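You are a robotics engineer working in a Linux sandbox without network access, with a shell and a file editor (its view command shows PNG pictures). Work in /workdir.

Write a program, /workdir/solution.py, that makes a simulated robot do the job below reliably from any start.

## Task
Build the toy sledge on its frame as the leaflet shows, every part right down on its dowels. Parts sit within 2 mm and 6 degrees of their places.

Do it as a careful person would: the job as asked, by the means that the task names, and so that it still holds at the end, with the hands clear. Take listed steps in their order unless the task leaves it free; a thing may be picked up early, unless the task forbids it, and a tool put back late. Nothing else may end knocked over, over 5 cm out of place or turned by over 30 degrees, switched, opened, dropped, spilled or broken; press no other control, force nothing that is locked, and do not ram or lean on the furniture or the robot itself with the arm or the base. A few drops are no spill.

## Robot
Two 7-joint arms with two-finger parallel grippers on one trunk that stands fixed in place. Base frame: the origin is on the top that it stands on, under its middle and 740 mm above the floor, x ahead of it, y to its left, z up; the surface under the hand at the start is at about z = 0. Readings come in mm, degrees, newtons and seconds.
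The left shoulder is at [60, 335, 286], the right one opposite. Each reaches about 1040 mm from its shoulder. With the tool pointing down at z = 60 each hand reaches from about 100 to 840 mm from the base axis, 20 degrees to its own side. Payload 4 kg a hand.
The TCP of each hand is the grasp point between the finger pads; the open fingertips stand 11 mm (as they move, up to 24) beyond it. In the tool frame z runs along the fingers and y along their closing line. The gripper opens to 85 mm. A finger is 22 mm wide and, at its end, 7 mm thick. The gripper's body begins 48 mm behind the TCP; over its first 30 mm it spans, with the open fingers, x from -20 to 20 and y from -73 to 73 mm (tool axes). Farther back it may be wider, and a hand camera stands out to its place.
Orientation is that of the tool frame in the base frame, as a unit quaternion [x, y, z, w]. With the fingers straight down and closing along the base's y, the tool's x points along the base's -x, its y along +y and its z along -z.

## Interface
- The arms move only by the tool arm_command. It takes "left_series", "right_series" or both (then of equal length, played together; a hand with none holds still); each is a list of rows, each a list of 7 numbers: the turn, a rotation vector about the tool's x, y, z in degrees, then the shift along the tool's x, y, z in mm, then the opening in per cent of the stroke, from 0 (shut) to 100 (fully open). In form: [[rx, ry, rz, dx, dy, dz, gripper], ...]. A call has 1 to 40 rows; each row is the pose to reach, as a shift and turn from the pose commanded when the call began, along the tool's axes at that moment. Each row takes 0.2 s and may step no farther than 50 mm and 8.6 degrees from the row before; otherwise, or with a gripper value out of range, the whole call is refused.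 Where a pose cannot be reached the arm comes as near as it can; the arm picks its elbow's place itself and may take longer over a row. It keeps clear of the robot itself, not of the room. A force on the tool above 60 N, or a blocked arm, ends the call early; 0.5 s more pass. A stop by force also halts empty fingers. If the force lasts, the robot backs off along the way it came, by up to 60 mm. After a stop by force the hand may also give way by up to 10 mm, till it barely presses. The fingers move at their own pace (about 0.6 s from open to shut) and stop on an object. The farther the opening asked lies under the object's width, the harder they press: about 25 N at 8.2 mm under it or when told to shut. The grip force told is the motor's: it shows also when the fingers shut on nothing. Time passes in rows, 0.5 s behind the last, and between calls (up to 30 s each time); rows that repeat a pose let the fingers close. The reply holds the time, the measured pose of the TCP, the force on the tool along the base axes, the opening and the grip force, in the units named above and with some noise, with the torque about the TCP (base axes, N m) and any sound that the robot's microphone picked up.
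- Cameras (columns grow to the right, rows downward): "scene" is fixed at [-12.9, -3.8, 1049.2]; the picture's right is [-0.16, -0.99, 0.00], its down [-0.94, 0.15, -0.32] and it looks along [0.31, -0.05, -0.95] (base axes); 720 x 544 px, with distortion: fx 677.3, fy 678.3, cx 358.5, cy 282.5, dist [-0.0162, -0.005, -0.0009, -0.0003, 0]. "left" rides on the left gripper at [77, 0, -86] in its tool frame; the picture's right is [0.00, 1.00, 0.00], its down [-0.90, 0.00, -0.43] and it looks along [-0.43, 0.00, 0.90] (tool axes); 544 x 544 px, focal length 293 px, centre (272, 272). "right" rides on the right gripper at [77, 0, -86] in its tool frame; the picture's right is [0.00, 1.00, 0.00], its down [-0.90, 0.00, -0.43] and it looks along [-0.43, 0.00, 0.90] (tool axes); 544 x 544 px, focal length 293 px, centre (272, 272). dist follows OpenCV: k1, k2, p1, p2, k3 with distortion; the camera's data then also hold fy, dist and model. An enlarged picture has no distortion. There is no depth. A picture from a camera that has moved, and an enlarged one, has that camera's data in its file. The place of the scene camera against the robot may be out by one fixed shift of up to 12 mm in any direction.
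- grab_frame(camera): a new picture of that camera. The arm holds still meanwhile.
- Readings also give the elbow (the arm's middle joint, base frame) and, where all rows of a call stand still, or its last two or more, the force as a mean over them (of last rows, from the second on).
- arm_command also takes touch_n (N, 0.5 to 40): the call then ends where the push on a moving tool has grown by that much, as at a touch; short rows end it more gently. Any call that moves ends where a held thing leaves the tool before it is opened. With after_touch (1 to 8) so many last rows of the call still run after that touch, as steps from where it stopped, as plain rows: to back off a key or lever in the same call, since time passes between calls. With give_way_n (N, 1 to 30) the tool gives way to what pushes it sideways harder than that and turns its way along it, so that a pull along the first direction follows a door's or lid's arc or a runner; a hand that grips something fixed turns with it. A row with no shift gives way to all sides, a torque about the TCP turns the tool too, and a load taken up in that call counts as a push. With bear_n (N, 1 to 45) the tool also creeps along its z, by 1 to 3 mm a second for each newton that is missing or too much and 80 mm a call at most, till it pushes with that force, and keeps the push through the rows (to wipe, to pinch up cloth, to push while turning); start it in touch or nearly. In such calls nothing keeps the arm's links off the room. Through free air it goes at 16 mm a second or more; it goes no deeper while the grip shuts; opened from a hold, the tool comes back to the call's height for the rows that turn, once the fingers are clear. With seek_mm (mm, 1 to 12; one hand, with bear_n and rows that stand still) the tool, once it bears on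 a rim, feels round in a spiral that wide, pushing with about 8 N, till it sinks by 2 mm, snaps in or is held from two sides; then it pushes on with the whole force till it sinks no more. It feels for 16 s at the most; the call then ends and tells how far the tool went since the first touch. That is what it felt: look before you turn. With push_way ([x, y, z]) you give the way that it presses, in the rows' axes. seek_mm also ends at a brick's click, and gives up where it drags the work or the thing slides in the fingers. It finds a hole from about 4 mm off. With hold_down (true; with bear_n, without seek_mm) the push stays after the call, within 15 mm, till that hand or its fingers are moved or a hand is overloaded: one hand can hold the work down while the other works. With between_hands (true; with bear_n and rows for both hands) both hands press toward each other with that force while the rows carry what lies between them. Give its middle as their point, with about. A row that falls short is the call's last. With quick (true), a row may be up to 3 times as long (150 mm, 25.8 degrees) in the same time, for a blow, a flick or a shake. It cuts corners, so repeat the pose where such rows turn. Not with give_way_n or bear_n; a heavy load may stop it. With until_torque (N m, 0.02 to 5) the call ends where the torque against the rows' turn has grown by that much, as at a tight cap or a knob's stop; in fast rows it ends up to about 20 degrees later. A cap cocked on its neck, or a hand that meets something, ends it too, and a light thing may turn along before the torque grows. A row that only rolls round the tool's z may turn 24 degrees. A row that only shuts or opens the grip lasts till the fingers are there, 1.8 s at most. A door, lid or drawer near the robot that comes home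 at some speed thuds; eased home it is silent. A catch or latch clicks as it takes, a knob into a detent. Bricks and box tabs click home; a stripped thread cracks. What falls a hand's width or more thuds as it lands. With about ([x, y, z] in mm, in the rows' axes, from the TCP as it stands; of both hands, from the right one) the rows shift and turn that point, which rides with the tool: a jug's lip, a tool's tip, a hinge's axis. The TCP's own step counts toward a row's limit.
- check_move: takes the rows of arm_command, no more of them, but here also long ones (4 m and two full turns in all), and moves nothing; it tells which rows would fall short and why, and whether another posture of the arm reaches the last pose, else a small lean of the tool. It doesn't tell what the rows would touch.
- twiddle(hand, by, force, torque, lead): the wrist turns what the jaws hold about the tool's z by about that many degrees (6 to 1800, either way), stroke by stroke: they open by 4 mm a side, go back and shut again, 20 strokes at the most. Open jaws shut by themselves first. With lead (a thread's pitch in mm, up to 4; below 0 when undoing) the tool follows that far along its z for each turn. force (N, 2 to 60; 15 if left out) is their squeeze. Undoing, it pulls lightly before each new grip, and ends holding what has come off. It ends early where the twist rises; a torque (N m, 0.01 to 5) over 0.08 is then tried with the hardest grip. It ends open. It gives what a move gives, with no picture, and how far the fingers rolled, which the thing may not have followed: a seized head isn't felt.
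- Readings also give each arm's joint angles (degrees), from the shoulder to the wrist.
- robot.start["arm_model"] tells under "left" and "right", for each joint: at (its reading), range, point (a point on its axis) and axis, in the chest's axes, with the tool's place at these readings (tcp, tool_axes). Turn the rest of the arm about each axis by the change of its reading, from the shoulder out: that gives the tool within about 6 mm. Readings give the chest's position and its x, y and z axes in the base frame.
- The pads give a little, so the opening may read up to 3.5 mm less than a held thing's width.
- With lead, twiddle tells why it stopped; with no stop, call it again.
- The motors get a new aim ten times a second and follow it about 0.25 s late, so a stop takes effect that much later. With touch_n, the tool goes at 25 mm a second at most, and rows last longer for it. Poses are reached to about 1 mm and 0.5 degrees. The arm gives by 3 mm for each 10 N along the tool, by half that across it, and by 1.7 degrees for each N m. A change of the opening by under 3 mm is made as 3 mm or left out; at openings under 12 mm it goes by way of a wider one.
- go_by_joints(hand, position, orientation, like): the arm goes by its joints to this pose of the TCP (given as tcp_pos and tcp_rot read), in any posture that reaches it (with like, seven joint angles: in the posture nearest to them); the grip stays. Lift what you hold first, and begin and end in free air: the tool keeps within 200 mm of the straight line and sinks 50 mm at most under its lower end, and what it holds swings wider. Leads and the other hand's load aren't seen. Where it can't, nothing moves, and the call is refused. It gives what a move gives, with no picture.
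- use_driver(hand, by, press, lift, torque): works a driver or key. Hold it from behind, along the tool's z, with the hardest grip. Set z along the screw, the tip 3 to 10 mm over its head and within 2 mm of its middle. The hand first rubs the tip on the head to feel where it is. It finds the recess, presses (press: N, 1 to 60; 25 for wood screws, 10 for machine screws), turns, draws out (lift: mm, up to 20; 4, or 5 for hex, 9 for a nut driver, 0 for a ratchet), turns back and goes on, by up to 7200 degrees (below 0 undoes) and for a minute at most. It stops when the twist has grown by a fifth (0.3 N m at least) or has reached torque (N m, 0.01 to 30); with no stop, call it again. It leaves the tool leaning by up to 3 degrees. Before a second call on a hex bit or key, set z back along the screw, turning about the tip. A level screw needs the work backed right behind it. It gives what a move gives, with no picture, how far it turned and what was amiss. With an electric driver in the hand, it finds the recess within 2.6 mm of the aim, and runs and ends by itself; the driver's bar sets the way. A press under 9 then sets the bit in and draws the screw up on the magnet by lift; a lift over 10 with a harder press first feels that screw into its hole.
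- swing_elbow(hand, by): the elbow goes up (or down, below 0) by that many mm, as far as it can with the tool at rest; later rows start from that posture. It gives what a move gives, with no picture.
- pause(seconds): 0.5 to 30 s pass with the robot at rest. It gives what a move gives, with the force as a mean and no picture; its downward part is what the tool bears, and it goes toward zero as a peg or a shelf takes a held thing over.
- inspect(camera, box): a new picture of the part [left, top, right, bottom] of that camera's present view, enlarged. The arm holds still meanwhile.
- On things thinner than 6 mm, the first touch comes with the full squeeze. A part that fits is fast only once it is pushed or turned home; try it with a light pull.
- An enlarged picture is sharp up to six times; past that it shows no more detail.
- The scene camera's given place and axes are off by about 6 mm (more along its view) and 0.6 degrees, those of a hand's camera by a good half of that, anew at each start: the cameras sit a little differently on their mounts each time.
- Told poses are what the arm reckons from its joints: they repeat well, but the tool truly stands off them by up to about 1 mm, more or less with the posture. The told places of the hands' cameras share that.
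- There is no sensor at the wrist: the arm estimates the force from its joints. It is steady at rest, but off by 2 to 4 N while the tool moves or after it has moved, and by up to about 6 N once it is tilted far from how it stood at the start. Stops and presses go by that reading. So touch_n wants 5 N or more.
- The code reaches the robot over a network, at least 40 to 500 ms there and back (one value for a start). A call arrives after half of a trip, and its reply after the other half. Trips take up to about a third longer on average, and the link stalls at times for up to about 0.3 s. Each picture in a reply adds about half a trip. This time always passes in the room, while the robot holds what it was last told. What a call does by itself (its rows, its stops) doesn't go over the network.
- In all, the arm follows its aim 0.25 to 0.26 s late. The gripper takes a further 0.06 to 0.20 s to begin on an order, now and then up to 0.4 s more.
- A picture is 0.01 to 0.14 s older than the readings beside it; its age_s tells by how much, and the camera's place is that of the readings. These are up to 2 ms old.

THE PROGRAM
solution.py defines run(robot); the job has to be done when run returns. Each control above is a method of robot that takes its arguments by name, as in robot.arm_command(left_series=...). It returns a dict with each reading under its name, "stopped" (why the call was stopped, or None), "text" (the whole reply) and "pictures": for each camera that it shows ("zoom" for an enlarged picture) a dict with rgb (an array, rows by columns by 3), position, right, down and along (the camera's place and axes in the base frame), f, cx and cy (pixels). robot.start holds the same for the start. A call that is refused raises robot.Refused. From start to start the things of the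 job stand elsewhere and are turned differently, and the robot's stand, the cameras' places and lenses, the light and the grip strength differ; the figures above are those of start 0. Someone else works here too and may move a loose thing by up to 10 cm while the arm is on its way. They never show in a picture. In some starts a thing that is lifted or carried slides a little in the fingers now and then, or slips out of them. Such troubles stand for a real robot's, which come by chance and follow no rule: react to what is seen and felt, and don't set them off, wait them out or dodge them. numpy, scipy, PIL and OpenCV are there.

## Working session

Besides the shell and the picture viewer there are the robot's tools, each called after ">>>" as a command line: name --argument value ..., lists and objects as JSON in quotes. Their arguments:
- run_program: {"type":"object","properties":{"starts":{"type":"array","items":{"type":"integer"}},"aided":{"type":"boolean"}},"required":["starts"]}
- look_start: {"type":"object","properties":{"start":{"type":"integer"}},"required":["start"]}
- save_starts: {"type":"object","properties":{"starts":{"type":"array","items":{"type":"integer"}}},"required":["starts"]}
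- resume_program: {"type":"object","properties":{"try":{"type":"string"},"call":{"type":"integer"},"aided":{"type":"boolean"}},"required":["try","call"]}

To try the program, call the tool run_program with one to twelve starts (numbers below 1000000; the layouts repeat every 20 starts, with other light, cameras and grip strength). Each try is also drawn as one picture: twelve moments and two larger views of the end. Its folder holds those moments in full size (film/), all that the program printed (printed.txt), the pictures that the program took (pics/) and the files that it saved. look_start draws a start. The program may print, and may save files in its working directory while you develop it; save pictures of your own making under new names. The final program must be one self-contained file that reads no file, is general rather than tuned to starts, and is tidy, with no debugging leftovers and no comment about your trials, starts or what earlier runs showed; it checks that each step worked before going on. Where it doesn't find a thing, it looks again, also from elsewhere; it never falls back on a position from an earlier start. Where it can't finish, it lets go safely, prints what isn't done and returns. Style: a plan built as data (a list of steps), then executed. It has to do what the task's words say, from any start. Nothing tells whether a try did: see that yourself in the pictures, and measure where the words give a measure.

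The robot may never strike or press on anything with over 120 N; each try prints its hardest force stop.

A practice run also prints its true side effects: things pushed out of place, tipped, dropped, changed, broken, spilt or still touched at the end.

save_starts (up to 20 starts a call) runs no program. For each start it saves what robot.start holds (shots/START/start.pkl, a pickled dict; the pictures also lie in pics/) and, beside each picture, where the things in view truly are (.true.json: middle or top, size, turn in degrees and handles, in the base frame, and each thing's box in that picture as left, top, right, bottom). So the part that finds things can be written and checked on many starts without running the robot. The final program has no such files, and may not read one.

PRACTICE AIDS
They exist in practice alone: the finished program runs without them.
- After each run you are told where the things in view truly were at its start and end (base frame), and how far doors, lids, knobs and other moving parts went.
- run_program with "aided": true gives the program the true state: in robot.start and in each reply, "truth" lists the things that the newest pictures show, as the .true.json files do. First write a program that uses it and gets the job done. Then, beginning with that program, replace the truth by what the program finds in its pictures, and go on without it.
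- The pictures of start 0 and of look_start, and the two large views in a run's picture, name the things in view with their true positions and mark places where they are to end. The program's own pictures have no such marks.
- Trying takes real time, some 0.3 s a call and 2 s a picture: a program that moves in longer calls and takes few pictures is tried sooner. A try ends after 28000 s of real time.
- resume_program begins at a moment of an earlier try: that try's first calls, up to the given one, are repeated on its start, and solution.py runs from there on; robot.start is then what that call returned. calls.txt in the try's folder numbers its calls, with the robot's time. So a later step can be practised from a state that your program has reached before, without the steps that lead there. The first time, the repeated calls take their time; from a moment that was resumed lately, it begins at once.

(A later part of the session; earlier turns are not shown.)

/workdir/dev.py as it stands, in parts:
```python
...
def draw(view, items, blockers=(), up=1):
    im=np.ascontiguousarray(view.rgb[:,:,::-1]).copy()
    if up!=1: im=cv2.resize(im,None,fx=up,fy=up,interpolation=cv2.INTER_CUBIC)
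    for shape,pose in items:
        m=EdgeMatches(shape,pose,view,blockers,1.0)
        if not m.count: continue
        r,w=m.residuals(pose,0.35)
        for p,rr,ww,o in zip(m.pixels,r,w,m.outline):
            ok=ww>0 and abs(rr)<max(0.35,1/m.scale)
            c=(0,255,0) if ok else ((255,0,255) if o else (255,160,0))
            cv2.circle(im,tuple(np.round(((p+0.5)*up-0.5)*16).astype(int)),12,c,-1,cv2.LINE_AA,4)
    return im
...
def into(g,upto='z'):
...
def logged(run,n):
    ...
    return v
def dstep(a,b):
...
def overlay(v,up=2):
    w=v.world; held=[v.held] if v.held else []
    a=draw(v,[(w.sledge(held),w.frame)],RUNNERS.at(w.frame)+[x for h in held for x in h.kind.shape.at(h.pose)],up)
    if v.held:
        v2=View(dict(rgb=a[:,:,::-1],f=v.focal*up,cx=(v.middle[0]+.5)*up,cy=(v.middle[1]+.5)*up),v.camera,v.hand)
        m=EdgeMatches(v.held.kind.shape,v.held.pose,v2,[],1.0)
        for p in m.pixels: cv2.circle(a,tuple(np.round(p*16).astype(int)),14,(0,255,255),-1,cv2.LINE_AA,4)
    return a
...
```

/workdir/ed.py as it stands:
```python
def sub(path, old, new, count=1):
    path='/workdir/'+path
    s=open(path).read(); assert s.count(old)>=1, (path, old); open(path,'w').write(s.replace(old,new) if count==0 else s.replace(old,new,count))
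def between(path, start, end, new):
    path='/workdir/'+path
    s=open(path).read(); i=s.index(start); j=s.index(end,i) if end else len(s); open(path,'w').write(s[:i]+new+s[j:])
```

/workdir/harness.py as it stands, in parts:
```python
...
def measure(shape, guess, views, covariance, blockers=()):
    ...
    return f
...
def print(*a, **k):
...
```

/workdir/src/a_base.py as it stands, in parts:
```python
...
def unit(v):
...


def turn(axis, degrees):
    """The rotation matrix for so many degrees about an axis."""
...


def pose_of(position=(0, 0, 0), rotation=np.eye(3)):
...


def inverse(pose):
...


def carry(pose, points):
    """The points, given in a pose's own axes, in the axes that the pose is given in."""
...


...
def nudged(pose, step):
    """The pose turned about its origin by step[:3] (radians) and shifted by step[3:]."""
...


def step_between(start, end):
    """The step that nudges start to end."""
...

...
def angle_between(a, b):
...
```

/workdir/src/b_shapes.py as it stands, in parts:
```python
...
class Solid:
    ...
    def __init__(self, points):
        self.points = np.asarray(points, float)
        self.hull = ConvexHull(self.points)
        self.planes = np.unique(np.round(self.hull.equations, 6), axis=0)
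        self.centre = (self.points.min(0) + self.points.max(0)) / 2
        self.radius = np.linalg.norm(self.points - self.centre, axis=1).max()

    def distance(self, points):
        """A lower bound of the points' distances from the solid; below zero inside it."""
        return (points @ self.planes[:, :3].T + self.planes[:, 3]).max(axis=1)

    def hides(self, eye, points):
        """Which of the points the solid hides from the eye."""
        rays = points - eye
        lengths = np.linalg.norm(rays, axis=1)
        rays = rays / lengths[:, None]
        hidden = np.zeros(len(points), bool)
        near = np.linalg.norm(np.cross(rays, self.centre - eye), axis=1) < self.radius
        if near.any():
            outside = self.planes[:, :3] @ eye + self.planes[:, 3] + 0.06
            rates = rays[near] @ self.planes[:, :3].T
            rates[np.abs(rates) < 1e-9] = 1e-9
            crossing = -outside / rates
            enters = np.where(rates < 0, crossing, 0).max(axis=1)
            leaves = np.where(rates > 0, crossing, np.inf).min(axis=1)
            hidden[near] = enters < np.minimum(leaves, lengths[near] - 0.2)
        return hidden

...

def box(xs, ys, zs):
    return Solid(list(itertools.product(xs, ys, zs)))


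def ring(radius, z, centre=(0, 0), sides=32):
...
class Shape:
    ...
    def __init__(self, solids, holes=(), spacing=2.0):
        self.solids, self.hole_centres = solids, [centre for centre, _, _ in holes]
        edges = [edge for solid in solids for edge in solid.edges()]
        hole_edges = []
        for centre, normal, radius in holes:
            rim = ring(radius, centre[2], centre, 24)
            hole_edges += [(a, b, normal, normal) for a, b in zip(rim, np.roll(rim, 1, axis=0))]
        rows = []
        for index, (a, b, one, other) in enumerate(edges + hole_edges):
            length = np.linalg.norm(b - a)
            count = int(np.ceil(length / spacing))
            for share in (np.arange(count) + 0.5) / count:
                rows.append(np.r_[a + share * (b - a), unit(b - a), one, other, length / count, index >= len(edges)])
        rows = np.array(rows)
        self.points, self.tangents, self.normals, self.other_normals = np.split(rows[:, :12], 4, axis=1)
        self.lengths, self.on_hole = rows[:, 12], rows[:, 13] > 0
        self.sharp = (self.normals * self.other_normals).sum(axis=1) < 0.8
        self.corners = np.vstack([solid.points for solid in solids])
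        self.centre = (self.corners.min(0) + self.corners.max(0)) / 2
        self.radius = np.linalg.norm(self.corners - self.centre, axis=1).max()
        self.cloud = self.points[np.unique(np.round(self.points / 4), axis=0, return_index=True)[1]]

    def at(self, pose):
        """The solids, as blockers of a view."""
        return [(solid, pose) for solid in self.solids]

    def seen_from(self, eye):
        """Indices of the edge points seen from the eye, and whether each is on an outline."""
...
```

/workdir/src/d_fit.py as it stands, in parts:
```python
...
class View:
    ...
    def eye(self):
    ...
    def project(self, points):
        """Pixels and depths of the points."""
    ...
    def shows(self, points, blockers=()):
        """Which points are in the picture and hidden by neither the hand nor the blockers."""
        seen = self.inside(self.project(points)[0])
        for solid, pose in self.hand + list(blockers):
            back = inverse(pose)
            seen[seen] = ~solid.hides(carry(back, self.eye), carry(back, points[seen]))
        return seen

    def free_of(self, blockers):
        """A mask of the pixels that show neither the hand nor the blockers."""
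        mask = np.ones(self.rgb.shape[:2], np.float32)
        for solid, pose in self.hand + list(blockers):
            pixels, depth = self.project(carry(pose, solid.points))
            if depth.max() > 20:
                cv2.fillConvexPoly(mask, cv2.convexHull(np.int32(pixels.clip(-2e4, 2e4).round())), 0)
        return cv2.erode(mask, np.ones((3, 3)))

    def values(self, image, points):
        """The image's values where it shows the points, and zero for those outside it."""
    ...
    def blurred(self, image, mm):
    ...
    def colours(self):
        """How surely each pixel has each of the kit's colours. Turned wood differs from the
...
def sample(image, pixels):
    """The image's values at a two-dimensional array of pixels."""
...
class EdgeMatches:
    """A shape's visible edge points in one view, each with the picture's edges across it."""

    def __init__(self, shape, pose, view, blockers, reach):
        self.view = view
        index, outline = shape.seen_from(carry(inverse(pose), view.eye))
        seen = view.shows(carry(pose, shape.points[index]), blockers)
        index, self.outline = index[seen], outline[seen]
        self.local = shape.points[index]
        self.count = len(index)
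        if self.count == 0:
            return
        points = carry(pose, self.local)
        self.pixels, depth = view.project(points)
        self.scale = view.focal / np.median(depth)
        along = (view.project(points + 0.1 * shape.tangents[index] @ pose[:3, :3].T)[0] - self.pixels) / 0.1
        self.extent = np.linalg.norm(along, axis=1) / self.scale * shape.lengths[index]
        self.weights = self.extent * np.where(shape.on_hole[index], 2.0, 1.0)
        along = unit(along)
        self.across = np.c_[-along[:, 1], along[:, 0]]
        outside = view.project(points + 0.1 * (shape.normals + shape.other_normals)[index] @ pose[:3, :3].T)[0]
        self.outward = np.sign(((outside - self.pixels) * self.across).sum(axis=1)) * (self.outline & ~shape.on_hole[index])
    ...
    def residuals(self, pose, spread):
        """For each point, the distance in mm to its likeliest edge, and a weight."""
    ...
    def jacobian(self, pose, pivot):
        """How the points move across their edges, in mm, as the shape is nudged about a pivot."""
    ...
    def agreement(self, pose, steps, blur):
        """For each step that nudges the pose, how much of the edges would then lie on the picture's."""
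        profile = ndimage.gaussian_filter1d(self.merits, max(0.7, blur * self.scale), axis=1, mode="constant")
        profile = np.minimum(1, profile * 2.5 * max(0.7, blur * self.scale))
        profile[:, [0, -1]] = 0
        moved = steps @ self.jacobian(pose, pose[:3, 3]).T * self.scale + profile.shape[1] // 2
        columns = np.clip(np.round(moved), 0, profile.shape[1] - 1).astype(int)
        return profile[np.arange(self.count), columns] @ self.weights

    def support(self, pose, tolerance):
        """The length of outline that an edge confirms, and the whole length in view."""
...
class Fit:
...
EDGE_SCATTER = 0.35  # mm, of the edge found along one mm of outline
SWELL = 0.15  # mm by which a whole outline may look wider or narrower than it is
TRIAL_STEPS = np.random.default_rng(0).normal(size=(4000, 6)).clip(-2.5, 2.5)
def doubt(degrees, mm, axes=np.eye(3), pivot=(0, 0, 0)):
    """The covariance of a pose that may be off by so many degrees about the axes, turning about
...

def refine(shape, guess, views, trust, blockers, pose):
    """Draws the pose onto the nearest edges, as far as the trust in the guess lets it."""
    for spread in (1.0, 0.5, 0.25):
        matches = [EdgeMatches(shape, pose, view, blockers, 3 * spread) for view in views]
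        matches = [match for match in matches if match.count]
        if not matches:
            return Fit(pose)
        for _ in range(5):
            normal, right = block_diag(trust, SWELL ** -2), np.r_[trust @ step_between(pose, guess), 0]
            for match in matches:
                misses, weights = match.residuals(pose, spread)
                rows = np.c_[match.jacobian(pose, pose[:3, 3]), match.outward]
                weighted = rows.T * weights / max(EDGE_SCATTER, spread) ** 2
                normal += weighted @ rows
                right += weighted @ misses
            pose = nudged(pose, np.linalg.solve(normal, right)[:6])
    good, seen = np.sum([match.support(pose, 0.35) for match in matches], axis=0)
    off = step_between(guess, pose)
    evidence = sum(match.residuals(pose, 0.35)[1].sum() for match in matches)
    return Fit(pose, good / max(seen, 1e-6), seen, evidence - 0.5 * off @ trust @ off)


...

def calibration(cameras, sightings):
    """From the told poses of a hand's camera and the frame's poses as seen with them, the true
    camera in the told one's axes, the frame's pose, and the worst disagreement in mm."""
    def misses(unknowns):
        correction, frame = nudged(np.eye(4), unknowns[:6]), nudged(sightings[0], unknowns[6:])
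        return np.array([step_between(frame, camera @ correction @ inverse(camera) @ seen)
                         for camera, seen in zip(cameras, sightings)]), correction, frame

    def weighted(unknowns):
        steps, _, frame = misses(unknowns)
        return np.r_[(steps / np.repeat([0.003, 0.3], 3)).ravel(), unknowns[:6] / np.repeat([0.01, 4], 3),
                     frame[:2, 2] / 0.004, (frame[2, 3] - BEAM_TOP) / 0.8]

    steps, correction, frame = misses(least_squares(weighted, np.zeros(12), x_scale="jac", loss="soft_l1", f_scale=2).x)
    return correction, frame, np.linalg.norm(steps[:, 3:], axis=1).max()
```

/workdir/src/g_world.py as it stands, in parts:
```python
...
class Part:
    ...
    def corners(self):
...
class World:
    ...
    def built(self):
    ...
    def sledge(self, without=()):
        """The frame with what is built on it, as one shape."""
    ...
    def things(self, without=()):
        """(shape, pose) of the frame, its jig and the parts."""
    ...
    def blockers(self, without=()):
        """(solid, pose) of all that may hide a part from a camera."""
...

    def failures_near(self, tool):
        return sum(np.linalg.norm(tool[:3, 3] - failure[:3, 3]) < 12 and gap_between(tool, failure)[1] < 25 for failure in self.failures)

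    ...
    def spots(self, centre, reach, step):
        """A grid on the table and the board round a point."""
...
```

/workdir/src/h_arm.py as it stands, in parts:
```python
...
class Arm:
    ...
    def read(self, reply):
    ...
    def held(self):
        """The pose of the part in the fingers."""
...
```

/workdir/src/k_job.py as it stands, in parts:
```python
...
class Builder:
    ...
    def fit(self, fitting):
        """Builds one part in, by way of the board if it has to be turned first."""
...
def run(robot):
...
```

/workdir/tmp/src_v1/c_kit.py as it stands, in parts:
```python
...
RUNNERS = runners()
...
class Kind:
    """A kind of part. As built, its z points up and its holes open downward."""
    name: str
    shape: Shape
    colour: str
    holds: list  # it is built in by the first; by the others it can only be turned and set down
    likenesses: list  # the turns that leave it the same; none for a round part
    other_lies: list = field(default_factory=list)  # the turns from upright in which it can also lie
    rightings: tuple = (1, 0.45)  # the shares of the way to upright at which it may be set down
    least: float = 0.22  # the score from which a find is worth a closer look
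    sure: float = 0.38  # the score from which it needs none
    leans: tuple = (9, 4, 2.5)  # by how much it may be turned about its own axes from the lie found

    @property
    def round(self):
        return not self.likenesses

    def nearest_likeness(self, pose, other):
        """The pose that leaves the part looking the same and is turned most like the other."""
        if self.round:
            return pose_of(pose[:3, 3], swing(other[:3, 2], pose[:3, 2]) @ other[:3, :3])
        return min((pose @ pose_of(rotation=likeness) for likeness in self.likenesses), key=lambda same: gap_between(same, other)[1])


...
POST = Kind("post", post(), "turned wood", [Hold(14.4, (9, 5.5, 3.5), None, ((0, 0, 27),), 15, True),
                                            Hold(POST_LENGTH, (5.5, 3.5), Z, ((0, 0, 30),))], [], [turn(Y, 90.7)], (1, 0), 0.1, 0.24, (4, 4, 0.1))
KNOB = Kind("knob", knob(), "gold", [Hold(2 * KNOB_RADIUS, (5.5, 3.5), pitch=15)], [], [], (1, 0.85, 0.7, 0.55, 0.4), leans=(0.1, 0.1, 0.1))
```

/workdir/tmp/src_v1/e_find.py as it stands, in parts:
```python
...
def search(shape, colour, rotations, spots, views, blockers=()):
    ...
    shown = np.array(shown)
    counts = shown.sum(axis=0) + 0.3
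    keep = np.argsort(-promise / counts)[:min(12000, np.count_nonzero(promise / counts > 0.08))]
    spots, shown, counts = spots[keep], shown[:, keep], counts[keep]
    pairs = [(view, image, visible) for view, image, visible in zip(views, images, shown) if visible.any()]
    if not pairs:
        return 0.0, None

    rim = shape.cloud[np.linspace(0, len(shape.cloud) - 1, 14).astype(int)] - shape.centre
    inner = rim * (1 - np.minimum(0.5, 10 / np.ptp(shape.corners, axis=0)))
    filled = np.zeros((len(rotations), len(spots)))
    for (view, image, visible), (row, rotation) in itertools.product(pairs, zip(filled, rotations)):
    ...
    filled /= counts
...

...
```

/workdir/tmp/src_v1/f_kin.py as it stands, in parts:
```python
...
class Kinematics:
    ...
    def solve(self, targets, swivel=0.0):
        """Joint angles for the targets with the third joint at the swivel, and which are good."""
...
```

View /workdir/tmp/v.png

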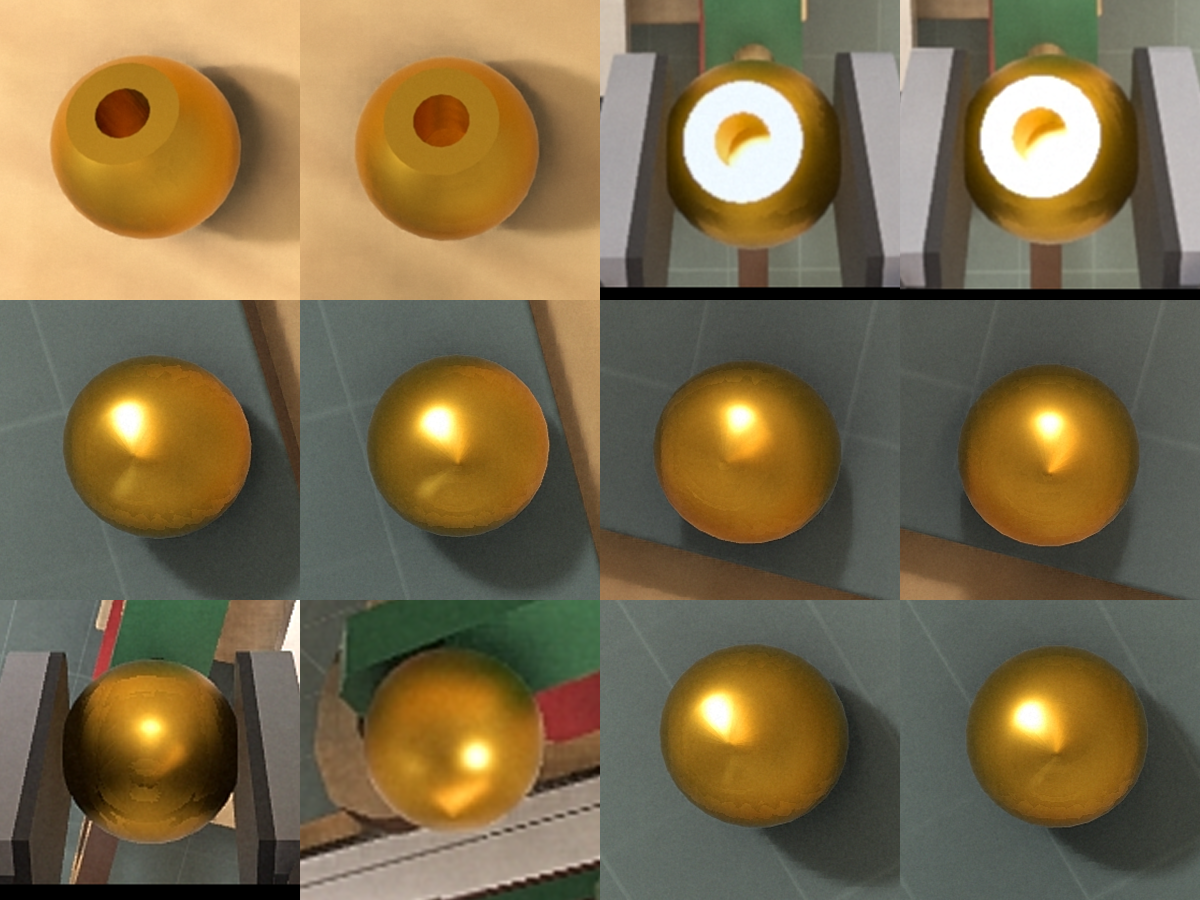

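```bash
cd /workdir; cat > t23.py <<'E'
import dev,sys,cProfile,pstats; dev.into(globals())
def job():
  for n in (28,44,68,83):
    v=logged('011_start5',n); w=v.world; p=v.held or w.built[-1]; t=time.time()
    for d,m in (((0.6, 1.5, 0.6), (1.0, 0.5, 0.6)), ((1.5, 8, 1.5), (4, 0.7, 3))): f0=measure(p.kind.shape,p.pose,[v],doubt(d,m,v.tool[:3,:3]))
    t1=time.time(); s=w.sledge([p]); t2=time.time()
    f=measure(s,w.frame,[v],doubt((0.15,0.15,1),(1.5,1.5,.5)),RUNNERS.at(w.frame)+p.kind.shape.at(p.pose))
    print(n,p.kind.name,'%.2f %.2f %.2f'%(t1-t,t2-t1,time.time()-t2),len(s.points),len(s.solids),dstep(w.frame,f.pose),'%.2f'%f.quality,dstep(p.pose,f0.pose))
cProfile.run('job()','tmp/prof'); pstats.Stats('tmp/prof').sort_stats('cumtime').print_stats(18)
E
python3 t23.py | grep -v "^$" | cut -c1-150
```

```text
28 red slat 0.92 0.38 1.14 2808 9 [-0.04  0.2  -0.02  0.12 -0.25 -0.1 ] 0.88 [-0.18  0.68  0.05  0.27 -0.28 -0.15]
44 post 0.84 0.71 1.09 5140 15 [-0.08 -0.06 -0.02 -0.11 -0.17 -0.05] 0.97 [-0.03  0.01  0.03 -0.02 -0.02  0.03]
68 side rail 0.75 1.45 2.21 9881 28 [ 0.02  0.02  0.02  0.4   0.07 -0.26] 0.79 [-0.11  1.   -0.05  0.11  0.88  0.33]
83 knob 0.58 1.42 2.27 10698 31 [-0.    0.06  0.04 -0.12  0.15  0.26] 0.88 [ 3.95  0.15 -0.06 -0.01  0.21  0.61]
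Fri Dec 25 11:42:35 2026    tmp/prof
         3157949 function calls (3155321 primitive calls) in 14.479 seconds
   Ordered by: cumulative time
   List reduced from 291 to 18 due to restriction <18>
   ncalls  tottime  percall  cumtime  percall filename:lineno(function)
        1    0.000    0.000   14.482   14.482 {built-in method builtins.exec}
        1    0.000    0.000   14.482   14.482 <string>:1(<module>)
        1    0.008    0.008   14.482   14.482 /workdir/t23.py:2(job)
       12    0.495    0.041    9.784    0.815 src:554(measure)
 2680/100    0.004    0.000    6.303    0.063 {built-in method builtins.max}
       72    0.001    0.000    6.302    0.088 src:567(<genexpr>)
       60    0.107    0.002    6.301    0.105 src:532(refine)
      192    0.402    0.002    4.954    0.026 src:442(__init__)
        8    0.637    0.080    4.464    0.558 src:158(__init__)
        4    0.000    0.000    3.960    0.990 src:889(sledge)
        4    0.007    0.002    3.960    0.990 src:196(joined)
     4736    1.120    0.000    2.957    0.001 src:115(hides)
      192    0.194    0.001    2.065    0.011 src:356(shows)
    65409    2.057    0.000    2.057    0.000 {method 'reduce' of 'numpy.ufunc' objects}
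      192    0.270    0.001    1.727    0.009 src:184(seen_from)
```

```bash
cd /workdir; python3 - <<'E'
from ed import *
B='src/b_shapes.py'
sub(B,"""        self.hull = ConvexHull(self.points)
        self.planes = np.unique(np.round(self.hull.equations, 6), axis=0)
""","""        hull = ConvexHull(self.points)
        self.planes = np.unique(np.round(hull.equations, 6), axis=0)
        normals = hull.equations[:, :3]
        face, corner = np.nonzero((hull.neighbors > np.arange(len(normals))[:, None])
                                  & ((normals[:, None] * normals[hull.neighbors]).sum(axis=2) < 0.99999))
        ends = [self.points[hull.simplices[face, (corner + k) % 3]] for k in (1, 2)]
        self.edges = np.stack(ends + [normals[face], normals[hull.neighbors[face, corner]]], axis=1)  # ends and faces' normals
""")
between(B,"        rays = points - eye\n        lengths","def box(",'''        rays, toward = points - eye, self.centre - eye
        lengths = np.sqrt(np.einsum("nk,nk->n", rays, rays))
        hidden = np.zeros(len(points), bool)
        near = toward @ toward - (rays @ toward / lengths) ** 2 < self.radius ** 2
        if near.any():
            outside = self.planes[:, :3] @ eye + self.planes[:, 3] + 0.06
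            rates = rays[near] / lengths[near, None] @ self.planes[:, :3].T
            rates[np.abs(rates) < 1e-9] = 1e-9
            crossing = -outside / rates
            enters = np.where(rates < 0, crossing, 0).max(axis=1)
            leaves = np.where(rates > 0, crossing, np.inf).min(axis=1)
            hidden[near] = enters < np.minimum(leaves, lengths[near] - 0.2)
        return hidden


''')
between(B,"        edges = [edge for solid in solids","        self.sharp =",'''        rims = [(ring(radius, centre[2], centre, 24), np.tile(normal, (24, 1))) for centre, normal, radius in holes]
        edges = np.vstack([solid.edges for solid in solids]
                          + [np.stack([rim, np.roll(rim, 1, axis=0), normal, normal], axis=1) for rim, normal in rims])
        spans = edges[:, 1] - edges[:, 0]
        lengths = np.linalg.norm(spans, axis=1)
        counts = np.ceil(lengths / spacing).astype(int)
        which = np.repeat(np.arange(len(edges)), counts)
        shares = (np.arange(len(which)) - (np.cumsum(counts) - counts)[which] + 0.5) / counts[which]
        self.points, self.tangents = edges[which, 0] + shares[:, None] * spans[which], unit(spans[which])
        self.normals, self.other_normals = edges[which, 2], edges[which, 3]
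        self.lengths, self.on_hole = lengths[which] / counts[which], which >= len(edges) - 24 * len(holes)
''')
sub(B,'''    def at(self, pose):''','''    def samples(self, count):
        """So many points spread over the shape."""
        return self.cloud[np.linspace(0, len(self.cloud) - 1, count).astype(int)]

    def at(self, pose):''')
sub('src/e_find.py',"rim = shape.cloud[np.linspace(0, len(shape.cloud) - 1, 14).astype(int)] - shape.centre","rim = shape.samples(14) - shape.centre")
D='src/d_fit.py'
sub(D,'''    def free_of(self''','''    def edges_of(self, shape, pose, blockers):
        """Indices of the shape's edge points that the view shows, and whether each is on an outline."""
        index, outline = shape.seen_from(carry(inverse(pose), self.eye))
        seen = self.shows(carry(pose, shape.points[index]), blockers)
        return index[seen], outline[seen]

    def free_of(self''')
between(D,"    def __init__(self, shape, pose, view, blockers, reach):","        points = carry(pose, self.local)\n        self.pixels",'''    def __init__(self, shape, pose, view, edges, reach):
        index, self.outline = edges
        self.view, self.local, self.count = view, shape.points[index], len(index)
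''')
between(D,"def refine(","def calibration(",'''def visible_edges(shape, pose, views, blockers):
    """(view, edges) for the views that show something of the shape."""
    pairs = [(view, view.edges_of(shape, pose, blockers)) for view in views]
    return [(view, edges) for view, edges in pairs if len(edges[0])]


def refine(shape, guess, visible, trust, pose, spreads):
    """Draws the pose onto the nearest edges, as far as the trust in the guess lets it."""
    if not visible:
        return Fit(pose)
    for spread in spreads:
        matches = [EdgeMatches(shape, pose, view, edges, 3 * spread) for view, edges in visible]
        for _ in range(4):
            normal, right = block_diag(trust, SWELL ** -2), np.r_[trust @ step_between(pose, guess), 0]
            for match in matches:
                misses, weights = match.residuals(pose, spread)
                rows = np.c_[match.jacobian(pose, pose[:3, 3]), match.outward]
                weighted = rows.T * weights / max(EDGE_SCATTER, spread) ** 2
                normal += weighted @ rows
                right += weighted @ misses
            pose = nudged(pose, np.linalg.solve(normal, right)[:6])
    good, seen = np.sum([match.support(pose, 0.35) for match in matches], axis=0)
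    off = step_between(guess, pose)
    evidence = sum(match.residuals(pose, 0.35)[1].sum() for match in matches)
    return Fit(pose, good / max(seen, 1e-6), seen, evidence - 0.5 * off @ trust @ off)


def measure(shape, guess, views, covariance, blockers=()):
    """Fits the shape's pose to the views, starting from the best of many poses round the guess."""
    steps = TRIAL_STEPS @ np.linalg.cholesky(covariance).T
    motions = np.cross(steps[:, None, :3], carry(guess, shape.samples(16)) - guess[:3, 3]) + steps[:, None, 3:]
    reach = np.percentile(np.linalg.norm(motions, axis=2), 97)
    visible = visible_edges(shape, guess, views, blockers)
    scores = np.zeros(len(steps))
    for view, edges in visible:
        scores += EdgeMatches(shape, guess, view, edges, reach + 1).agreement(guess, steps, 0.3 + reach / 25)
    starts = [guess]
    for _ in range(4):
        best = scores.argmax()
        starts.append(nudged(guess, steps[best]))
        scores[np.linalg.norm(motions - motions[best], axis=2).mean(axis=1) < 0.8 + reach / 10] = -1
    trust = np.linalg.inv(covariance)
    best = max((refine(shape, guess, visible, trust, start, (1.0, 0.5)) for start in starts), key=lambda fit: fit.merit)
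    return refine(shape, guess, visible_edges(shape, best.pose, views, blockers), trust, best.pose, (0.5, 0.25))


''')
sub(D,"""        moved = steps @ self.jacobian(pose, pose[:3, 3]).T * self.scale + profile.shape[1] // 2
        columns = np.clip(np.round(moved), 0, profile.shape[1] - 1).astype(int)
        return profile[np.arange(self.count), columns] @ self.weights
""","""        rows = np.arange(0, self.count, 1 + self.count // 400)
        moved = np.float32(steps) @ np.float32(self.jacobian(pose, pose[:3, 3])[rows].T * self.scale)
        columns = np.clip(moved + (profile.shape[1] // 2 + 0.5), 0, profile.shape[1] - 1).astype(int)
        return profile[rows, columns] @ self.weights[rows] * self.count / len(rows)
""")
sub('dev.py',"""        m=EdgeMatches(shape,pose,view,blockers,1.0)
        if not m.count: continue
""","""        e=view.edges_of(shape,pose,blockers)
        if not len(e[0]): continue
        m=EdgeMatches(shape,pose,view,e,1.0)
""")
sub('dev.py',"m=EdgeMatches(v.held.kind.shape,v.held.pose,v2,[],1.0)","m=EdgeMatches(v.held.kind.shape,v.held.pose,v2,v2.edges_of(v.held.kind.shape,v.held.pose,[]),1.0)")
E
python3 t23.py | grep -v "^$" | cut -c1-130 | head -22
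```

```text
28 red slat 0.53 0.03 0.33 2808 9 [-0.04  0.2  -0.03  0.12 -0.25 -0.1 ] 0.89 [-0.18  0.68  0.05  0.27 -0.28 -0.15]
44 post 0.39 0.04 0.23 5140 15 [-0.08 -0.06 -0.02 -0.11 -0.16 -0.04] 0.97 [-0.03  0.01  0.03 -0.02 -0.02  0.04]
68 side rail 0.45 0.10 0.39 9881 28 [ 0.02  0.02  0.02  0.4   0.07 -0.25] 0.80 [-0.11  1.02 -0.05  0.11  0.89  0.33]
83 knob 0.31 0.09 0.47 10698 31 [-0.    0.06  0.04 -0.12  0.15  0.26] 0.88 [ 3.    0.15 -0.05 -0.01  0.22  0.63]
Fri Dec 25 11:43:21 2026    tmp/prof
         292271 function calls (290663 primitive calls) in 3.445 seconds
   Ordered by: cumulative time
   List reduced from 295 to 18 due to restriction <18>
   ncalls  tottime  percall  cumtime  percall filename:lineno(function)
        1    0.000    0.000    3.447    3.447 {built-in method builtins.exec}
        1    0.002    0.002    3.447    3.447 <string>:1(<module>)
        1    0.008    0.008    3.445    3.445 /workdir/t23.py:2(job)
       12    0.055    0.005    3.108    0.259 src:557(measure)
       72    0.073    0.001    1.978    0.027 src:536(refine)
 1972/412    0.003    0.000    1.680    0.004 {built-in method builtins.max}
       72    0.001    0.000    1.678    0.023 src:572(<genexpr>)
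      156    0.323    0.002    1.003    0.006 src:445(__init__)
      384    0.031    0.000    0.381    0.001 {built-in method builtins.sum}
      468    0.008    0.000    0.366    0.001 src:464(<genexpr>)
     8923    0.349    0.000    0.349    0.000 {method 'reduce' of 'numpy.ufunc' objects}
      936    0.005    0.000    0.325    0.000 src:437(sample)
       24    0.000    0.000    0.308    0.013 src:530(visible_edges)
```

```bash
cd /workdir; python3 - <<'E'
from ed import *
C='src/c_kit.py'
sub(C,"""    leans: tuple = (9, 4, 2.5)  # by how much it may be turned about its own axes from the lie found
""","""    leans: tuple = (9, 4, 2.5)  # by how much it may be turned about its own axes from the lie found
    ball: bool = False  # whether its outline hardly tells how it is turned
""")
sub(C,"leans=(0.1, 0.1, 0.1))","leans=(0.1, 0.1, 0.1), ball=True)")
B='src/b_shapes.py'
sub(B,'''    def at(self, pose):''','''    def depth(self, points):
        """How deep the points are inside the shape; below zero outside it."""
        return -np.min([solid.distance(points) for solid in self.solids], axis=0)

    @functools.cached_property
    def filling(self):
        """Points scattered through the inside of the shape, from its middle."""
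        points = np.random.default_rng(0).uniform(self.corners.min(0), self.corners.max(0), (600, 3))
        return points[self.depth(points) > 0.7][:64] - self.centre

    def at(self, pose):''')
open('src/e_find.py','a').write('''

def ball_attitude(shape, pose, views, blockers):
    """The pose of a ball with a flat and a hole, turned as the views show; upright if they show neither."""
    def evidence(pose, spread):
        matches = [EdgeMatches(shape, pose, view, edges, 3 * spread) for view, edges in visible_edges(shape, pose, views, blockers)]
        return sum(match.residuals(pose, spread)[1].sum() - 0.35 * match.weights.sum() for match in matches)

    upright = pose_of(pose[:3, 3])
    tilts = [turn(Z, yaw) @ turn(Y, tilt) for tilt in range(50, 180, 14) for yaw in np.arange(0, 360, 14 / np.sin(np.radians(tilt)))]
    guesses = sorted((pose_of(pose[:3, 3], tilt) for tilt in tilts), key=lambda guess: -evidence(guess, 0.8))
    fits = [measure(shape, guess, views, doubt((6, 6, 0.1), 0.4, guess[:3, :3]), blockers).pose for guess in guesses[:3]]
    best = max(fits, key=lambda fit: evidence(fit, 0.35))
    return best if evidence(best, 0.35) > evidence(upright, 0.35) + 5 * len(views) else upright


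def colour_evidence(view, colour, blockers, lookalikes):
    """An image that is above zero where the colour shows on no known thing of that colour, and below
    zero where it is missing and no known thing could hide it."""
    value = 2 * view.colours[colour] - 1
    return np.where(value > 0, value * cv2.erode(view.free_of(lookalikes), np.ones((3, 3))), value * view.free_of(blockers))


def tumbled_guesses(kind, spots, views, blockers, lookalikes):
    """Poses, turned any way, that would best account for the part's colour in the views. Each is
    bred from a random crowd of poses with their middles on the likeliest of the spots."""
    images = [colour_evidence(view, kind.colour, blockers, lookalikes) for view in views]
    promise = sum(view.values(view.blurred(image, 2), spots) for view, image in zip(views, images))
    seeds = spots[np.argsort(-promise)[:min(3000, np.count_nonzero(promise > max(0.6, 0.5 * promise.max())))]]
    random = np.random.default_rng(0)
    for _ in range(4 * (len(seeds) > 0)):
        middles, turns = random.choice(seeds, 5000), Rotation.from_quat(random.normal(size=(5000, 4)))
        for spread in np.geomspace(1, 0.08, 9):
            points = middles[:, None] + kind.shape.filling @ turns.as_matrix().transpose(0, 2, 1)
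            scores = sum(sample(view.blurred(image, 1 + 2 * spread), view.project(points)[0]).mean(axis=1) for view, image in zip(views, images))
            order = np.argsort(-scores + 9 * (points[..., 2].min(axis=1) < -3))
            rotation, middle, parents = turns[order[0]].as_matrix(), middles[order[0]], np.repeat(order[:60], 20)
            middles = middles[parents] + random.normal(size=(1200, 3)) * spread * kind.shape.radius / 6
            turns = Rotation.from_rotvec(random.normal(size=(1200, 3)) * spread * 0.3) * turns[parents]
        yield pose_of(middle - rotation @ kind.shape.centre, rotation)
        seeds = seeds[np.argsort(kind.shape.depth((seeds - middle) @ rotation + kind.shape.centre))[:1 + 2 * len(seeds) // 3]]


def find_tumbled(kind, spots, views, blockers, lookalikes):
    """The best fit of a part that may lie in any way, on or against other things."""
    shape, best = kind.shape, Fit(None)
    for guess in tumbled_guesses(kind, spots, views, blockers, lookalikes):
        for twist in kind.twists:
            rotation = guess[:3, :3] @ twist
            start = pose_of(carry(guess, shape.centre) - rotation @ shape.centre, rotation)
            fit = measure(shape, start, views, doubt(np.minimum(kind.leans, 8) * 1.5, 2.5, rotation, rotation @ shape.centre), blockers)
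            best = max(best, fit, key=lambda fit: fit.merit * fit.quality)
    return best
''')
sub(C,"""    ball: bool""","""    twists: tuple = tuple(turn(X, roll) for roll in (0, 45, 90, 135))  # turns that hardly change its coarse look
    ball: bool""")
sub(C,"[turn(Y, 90.7)], (1, 0), 0.1, 0.24, (4, 4, 0.1))","[turn(Y, 90.7)], (1, 0), 0.1, 0.24, (4, 4, 0.1),\n            (np.eye(3), turn(X, 180)))")
sub(C,"leans=(0.1, 0.1, 0.1), ball","leans=(0.1, 0.1, 0.1), twists=(np.eye(3),), ball")
W='src/g_world.py'
sub(W,'''    def failures_near(''','''    def lookalikes(self, part):
        """(solid, pose) of the other things that have the part's colour."""
        alike = [(other.kind.shape, other.pose) for other in self.parts if other is not part and other.kind.colour == part.kind.colour]
        wooden = self.things(self.parts) * (part.kind.colour in ("turned wood", "gold"))
        return [pair for shape, pose in alike + wooden for pair in shape.at(pose)]

    def failures_near(''')
E
cat > t24.py <<'E'
import dev,sys; dev.into(globals())
for run,ns in (('011_start9',(77,78)),('011_start9',(79,)),('011_start4',(87,88)),('011_start4',(93,94)),('011_start5',(85,86)),('011_start5',(79,80)),('011_start5',(87,))):
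    vs=[logged(run,n) for n in ns]; v=vs[-1]; w=v.world
    k=v.held or min([p for p in w.parts if p.kind is KNOB],key=lambda p:np.linalg.norm(p.middle-v.tool[:3,3]))
    t=time.time(); f=measure(KNOB.shape,k.pose,vs,doubt(.1,2.5),w.blockers([k])); p=ball_attitude(KNOB.shape,f.pose,vs,w.blockers([k]))
    print(run,ns,'%.1f s'%(time.time()-t),p[:3,3],p[:3,2],angle_between(p[:3,2],Z).round(), 'q %.2f'%f.quality)
print([t for t in v.d['truth'] if 'knob' in t['name']])
E
python3 t24.py
```

```text
011_start9 (77, 78) 7.1 s [ 566.09 -405.54    9.96] [-0.45 -0.36 -0.82] 145.0 q 1.00
011_start9 (79,) 3.8 s [450.   -80.68 151.7 ] [ 0.15 -0.51 -0.85] 148.0 q 0.92
011_start4 (87, 88) 7.9 s [ 517.01 -261.85   18.51] [0. 0. 1.] 0.0 q 0.99
011_start4 (93, 94) 6.3 s [ 473.55 -392.92   19.06] [0. 0. 1.] 0.0 q 0.95
011_start5 (85, 86) 6.5 s [ 395.93 -318.41   19.29] [0. 0. 1.] 0.0 q 0.97
011_start5 (79, 80) 6.5 s [ 515.88 -290.47   18.26] [0. 0. 1.] 0.0 q 0.99
011_start5 (87,) 3.5 s [377.12  21.57 151.84] [0. 0. 1.] 0.0 q 0.92
[{'name': 'glitter knob', 'centre': [376.0, 23.0, 153.0], 'size': [22.0, 22.0, 19.0], 'yaw': -119.0, 'tilt': 3, 'foot_top_z': [142.0, 163.0]}, {'name': 'glitter knob', 'centre': [450.0, 21.0, 127.0], 'size': [22.0, 22.0, 19.0], 'yaw': 44.0, 'tilt': 0, 'foot_top_z': [117.0, 136.0]}]
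```

```bash
cd /workdir; python3 - <<'E'
from ed import *
D='src/d_fit.py'
between(D,"        for solid, pose in self.hand + list(blockers):\n            back","    def edges_of",'''        if seen.any():
            blockers = self.hand + list(blockers)
            rays = unit(points[seen] - self.eye)
            middle = unit(rays.mean(axis=0))
            centres = np.array([pose[:3, :3] @ solid.centre + pose[:3, 3] for solid, pose in blockers]).reshape(-1, 3) - self.eye
            sizes = np.arcsin(np.minimum(1, [solid.radius for solid, _ in blockers] / np.linalg.norm(centres, axis=1)))
            apart, spread = (np.arccos(np.minimum(1, directions @ middle)) for directions in (unit(centres), rays))
            for solid, pose in itertools.compress(blockers, apart < sizes + spread.max()):
                back = inverse(pose)
                seen[seen] = ~solid.hides(carry(back, self.eye), carry(back, points[seen]))
        return seen

''')
sub('src/e_find.py',"for tilt in range(50, 180, 14) for yaw in np.arange(0, 360, 14 / np.sin","for tilt in range(54, 180, 17) for yaw in np.arange(0, 360, 17 / np.sin")
sub('src/e_find.py',"evidence(guess, 0.8))","evidence(guess, 0.9))")
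E
python3 t24.py | head -4; python3 -c "
import cProfile,pstats,sys
sys.argv=['x']
cProfile.run(open('t24.py').read(),'tmp/prof'); pstats.Stats('tmp/prof').sort_stats('tottime').print_stats(8)" | tail -14 | cut -c1-60,150-230
```

```text
011_start9 (77, 78) 2.6 s [ 566.1  -405.54    9.96] [-0.44 -0.36 -0.82] 145.0 q 1.00
011_start9 (79,) 1.8 s [450.01 -80.67 151.7 ] [ 0.15 -0.51 -0.85] 148.0 q 0.92
011_start4 (87, 88) 2.6 s [ 517.01 -261.85   18.51] [0. 0. 1.] 0.0 q 0.99
011_start4 (93, 94) 2.6 s [ 473.55 -392.92   19.06] [0. 0. 1.] 0.0 q 0.95
   Ordered by: internal time
   List reduced from 2646 to 8 due to restriction <8>

   ncalls  tottime  percall  cumtime  percall filename:linen
     2196    3.416    0.002    8.415    0.004 src:465(__init
    76823    2.509    0.000    2.509    0.000 {method 'reduc
     8334    1.840    0.000    2.315    0.000 src:120(hides)
    13176    1.802    0.000    1.802    0.000 {remap}
     1668    1.383    0.001    3.699    0.002 src:366(shows)
    12708    0.603    0.000    0.623    0.000 src:350(projec
    25706    0.435    0.000    0.459    0.000 src:49(carry)
```

```bash
cd /workdir; ls; wc -l src/*.py harness.py; cat build.sh lg.sh ed.py
```

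```text
build.sh
bundle.py
dev.py
ed.py
exp.py
harness.py
lg.sh
pics
runs
shots
solution.py
src
start0
t1.py
t10.py
t11.py
t12.py
t13.py
t14.py
t15.py
t16.py
t17.py
t18.py
t19.py
t2.py
t20.py
t21.py
t22.py
t23.py
t24.py
t3.py
t4.py
t5.py
t6.py
t7.py
t8.py
t9.py
tmp
truth.py
    95 src/a_base.py
   110 src/b_shapes.py
   125 src/c_kit.py
   280 src/d_fit.py
   200 src/e_find.py
    84 src/f_kin.py
   167 src/g_world.py
   353 src/h_arm.py
   176 src/i_grasp.py
   187 src/j_look.py
   311 src/k_job.py
    81 harness.py
  2169 total
#!/bin/sh
# ./build.sh [dev]
cd /workdir
if [ "$1" = dev ]; then cat src/*.py harness.py $2 > solution.py; else cat src/*.py > solution.py; fi
python3 -c "import ast;ast.parse(open('/workdir/solution.py').read())" && (python3 -m pyflakes solution.py 2>/dev/null; wc -l solution.py)
#!/bin/sh
# lg.sh run from to
awk '/ arm [lr] | go_ [lr] /{if(p)print p; p=$0; next} / miss /{sub(/^.* miss/," miss"); p=p $0; next} {if(p)print p; p=""; print} END{if(p)print p}' runs/$1/dev.txt | sed 's/  */ /g; s/\[ /[/g; s/stopped in row \([0-9]*\) ([a-z]* hand): /STOP\1 /g; s/the force on the tool changed by as much.*\( miss\)/touch\1/; s/array//; s/{.touch_n.: \([0-9]*\).0}/T\1/; s/ M \[[^]]*\]//; s/ seen=[0-9]*//; s/ arm / /' | awk -v a=$2 -v b=$3 '$1>=a && $1<=b' | cut -c1-${4:-170}
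def sub(path, old, new, count=1):
    path='/workdir/'+path
    s=open(path).read(); assert s.count(old)>=1, (path, old); open(path,'w').write(s.replace(old,new) if count==0 else s.replace(old,new,count))
def between(path, start, end, new):
    path='/workdir/'+path
    s=open(path).read(); i=s.index(start); j=s.index(end,i) if end else len(s); open(path,'w').write(s[:i]+new+s[j:])
```

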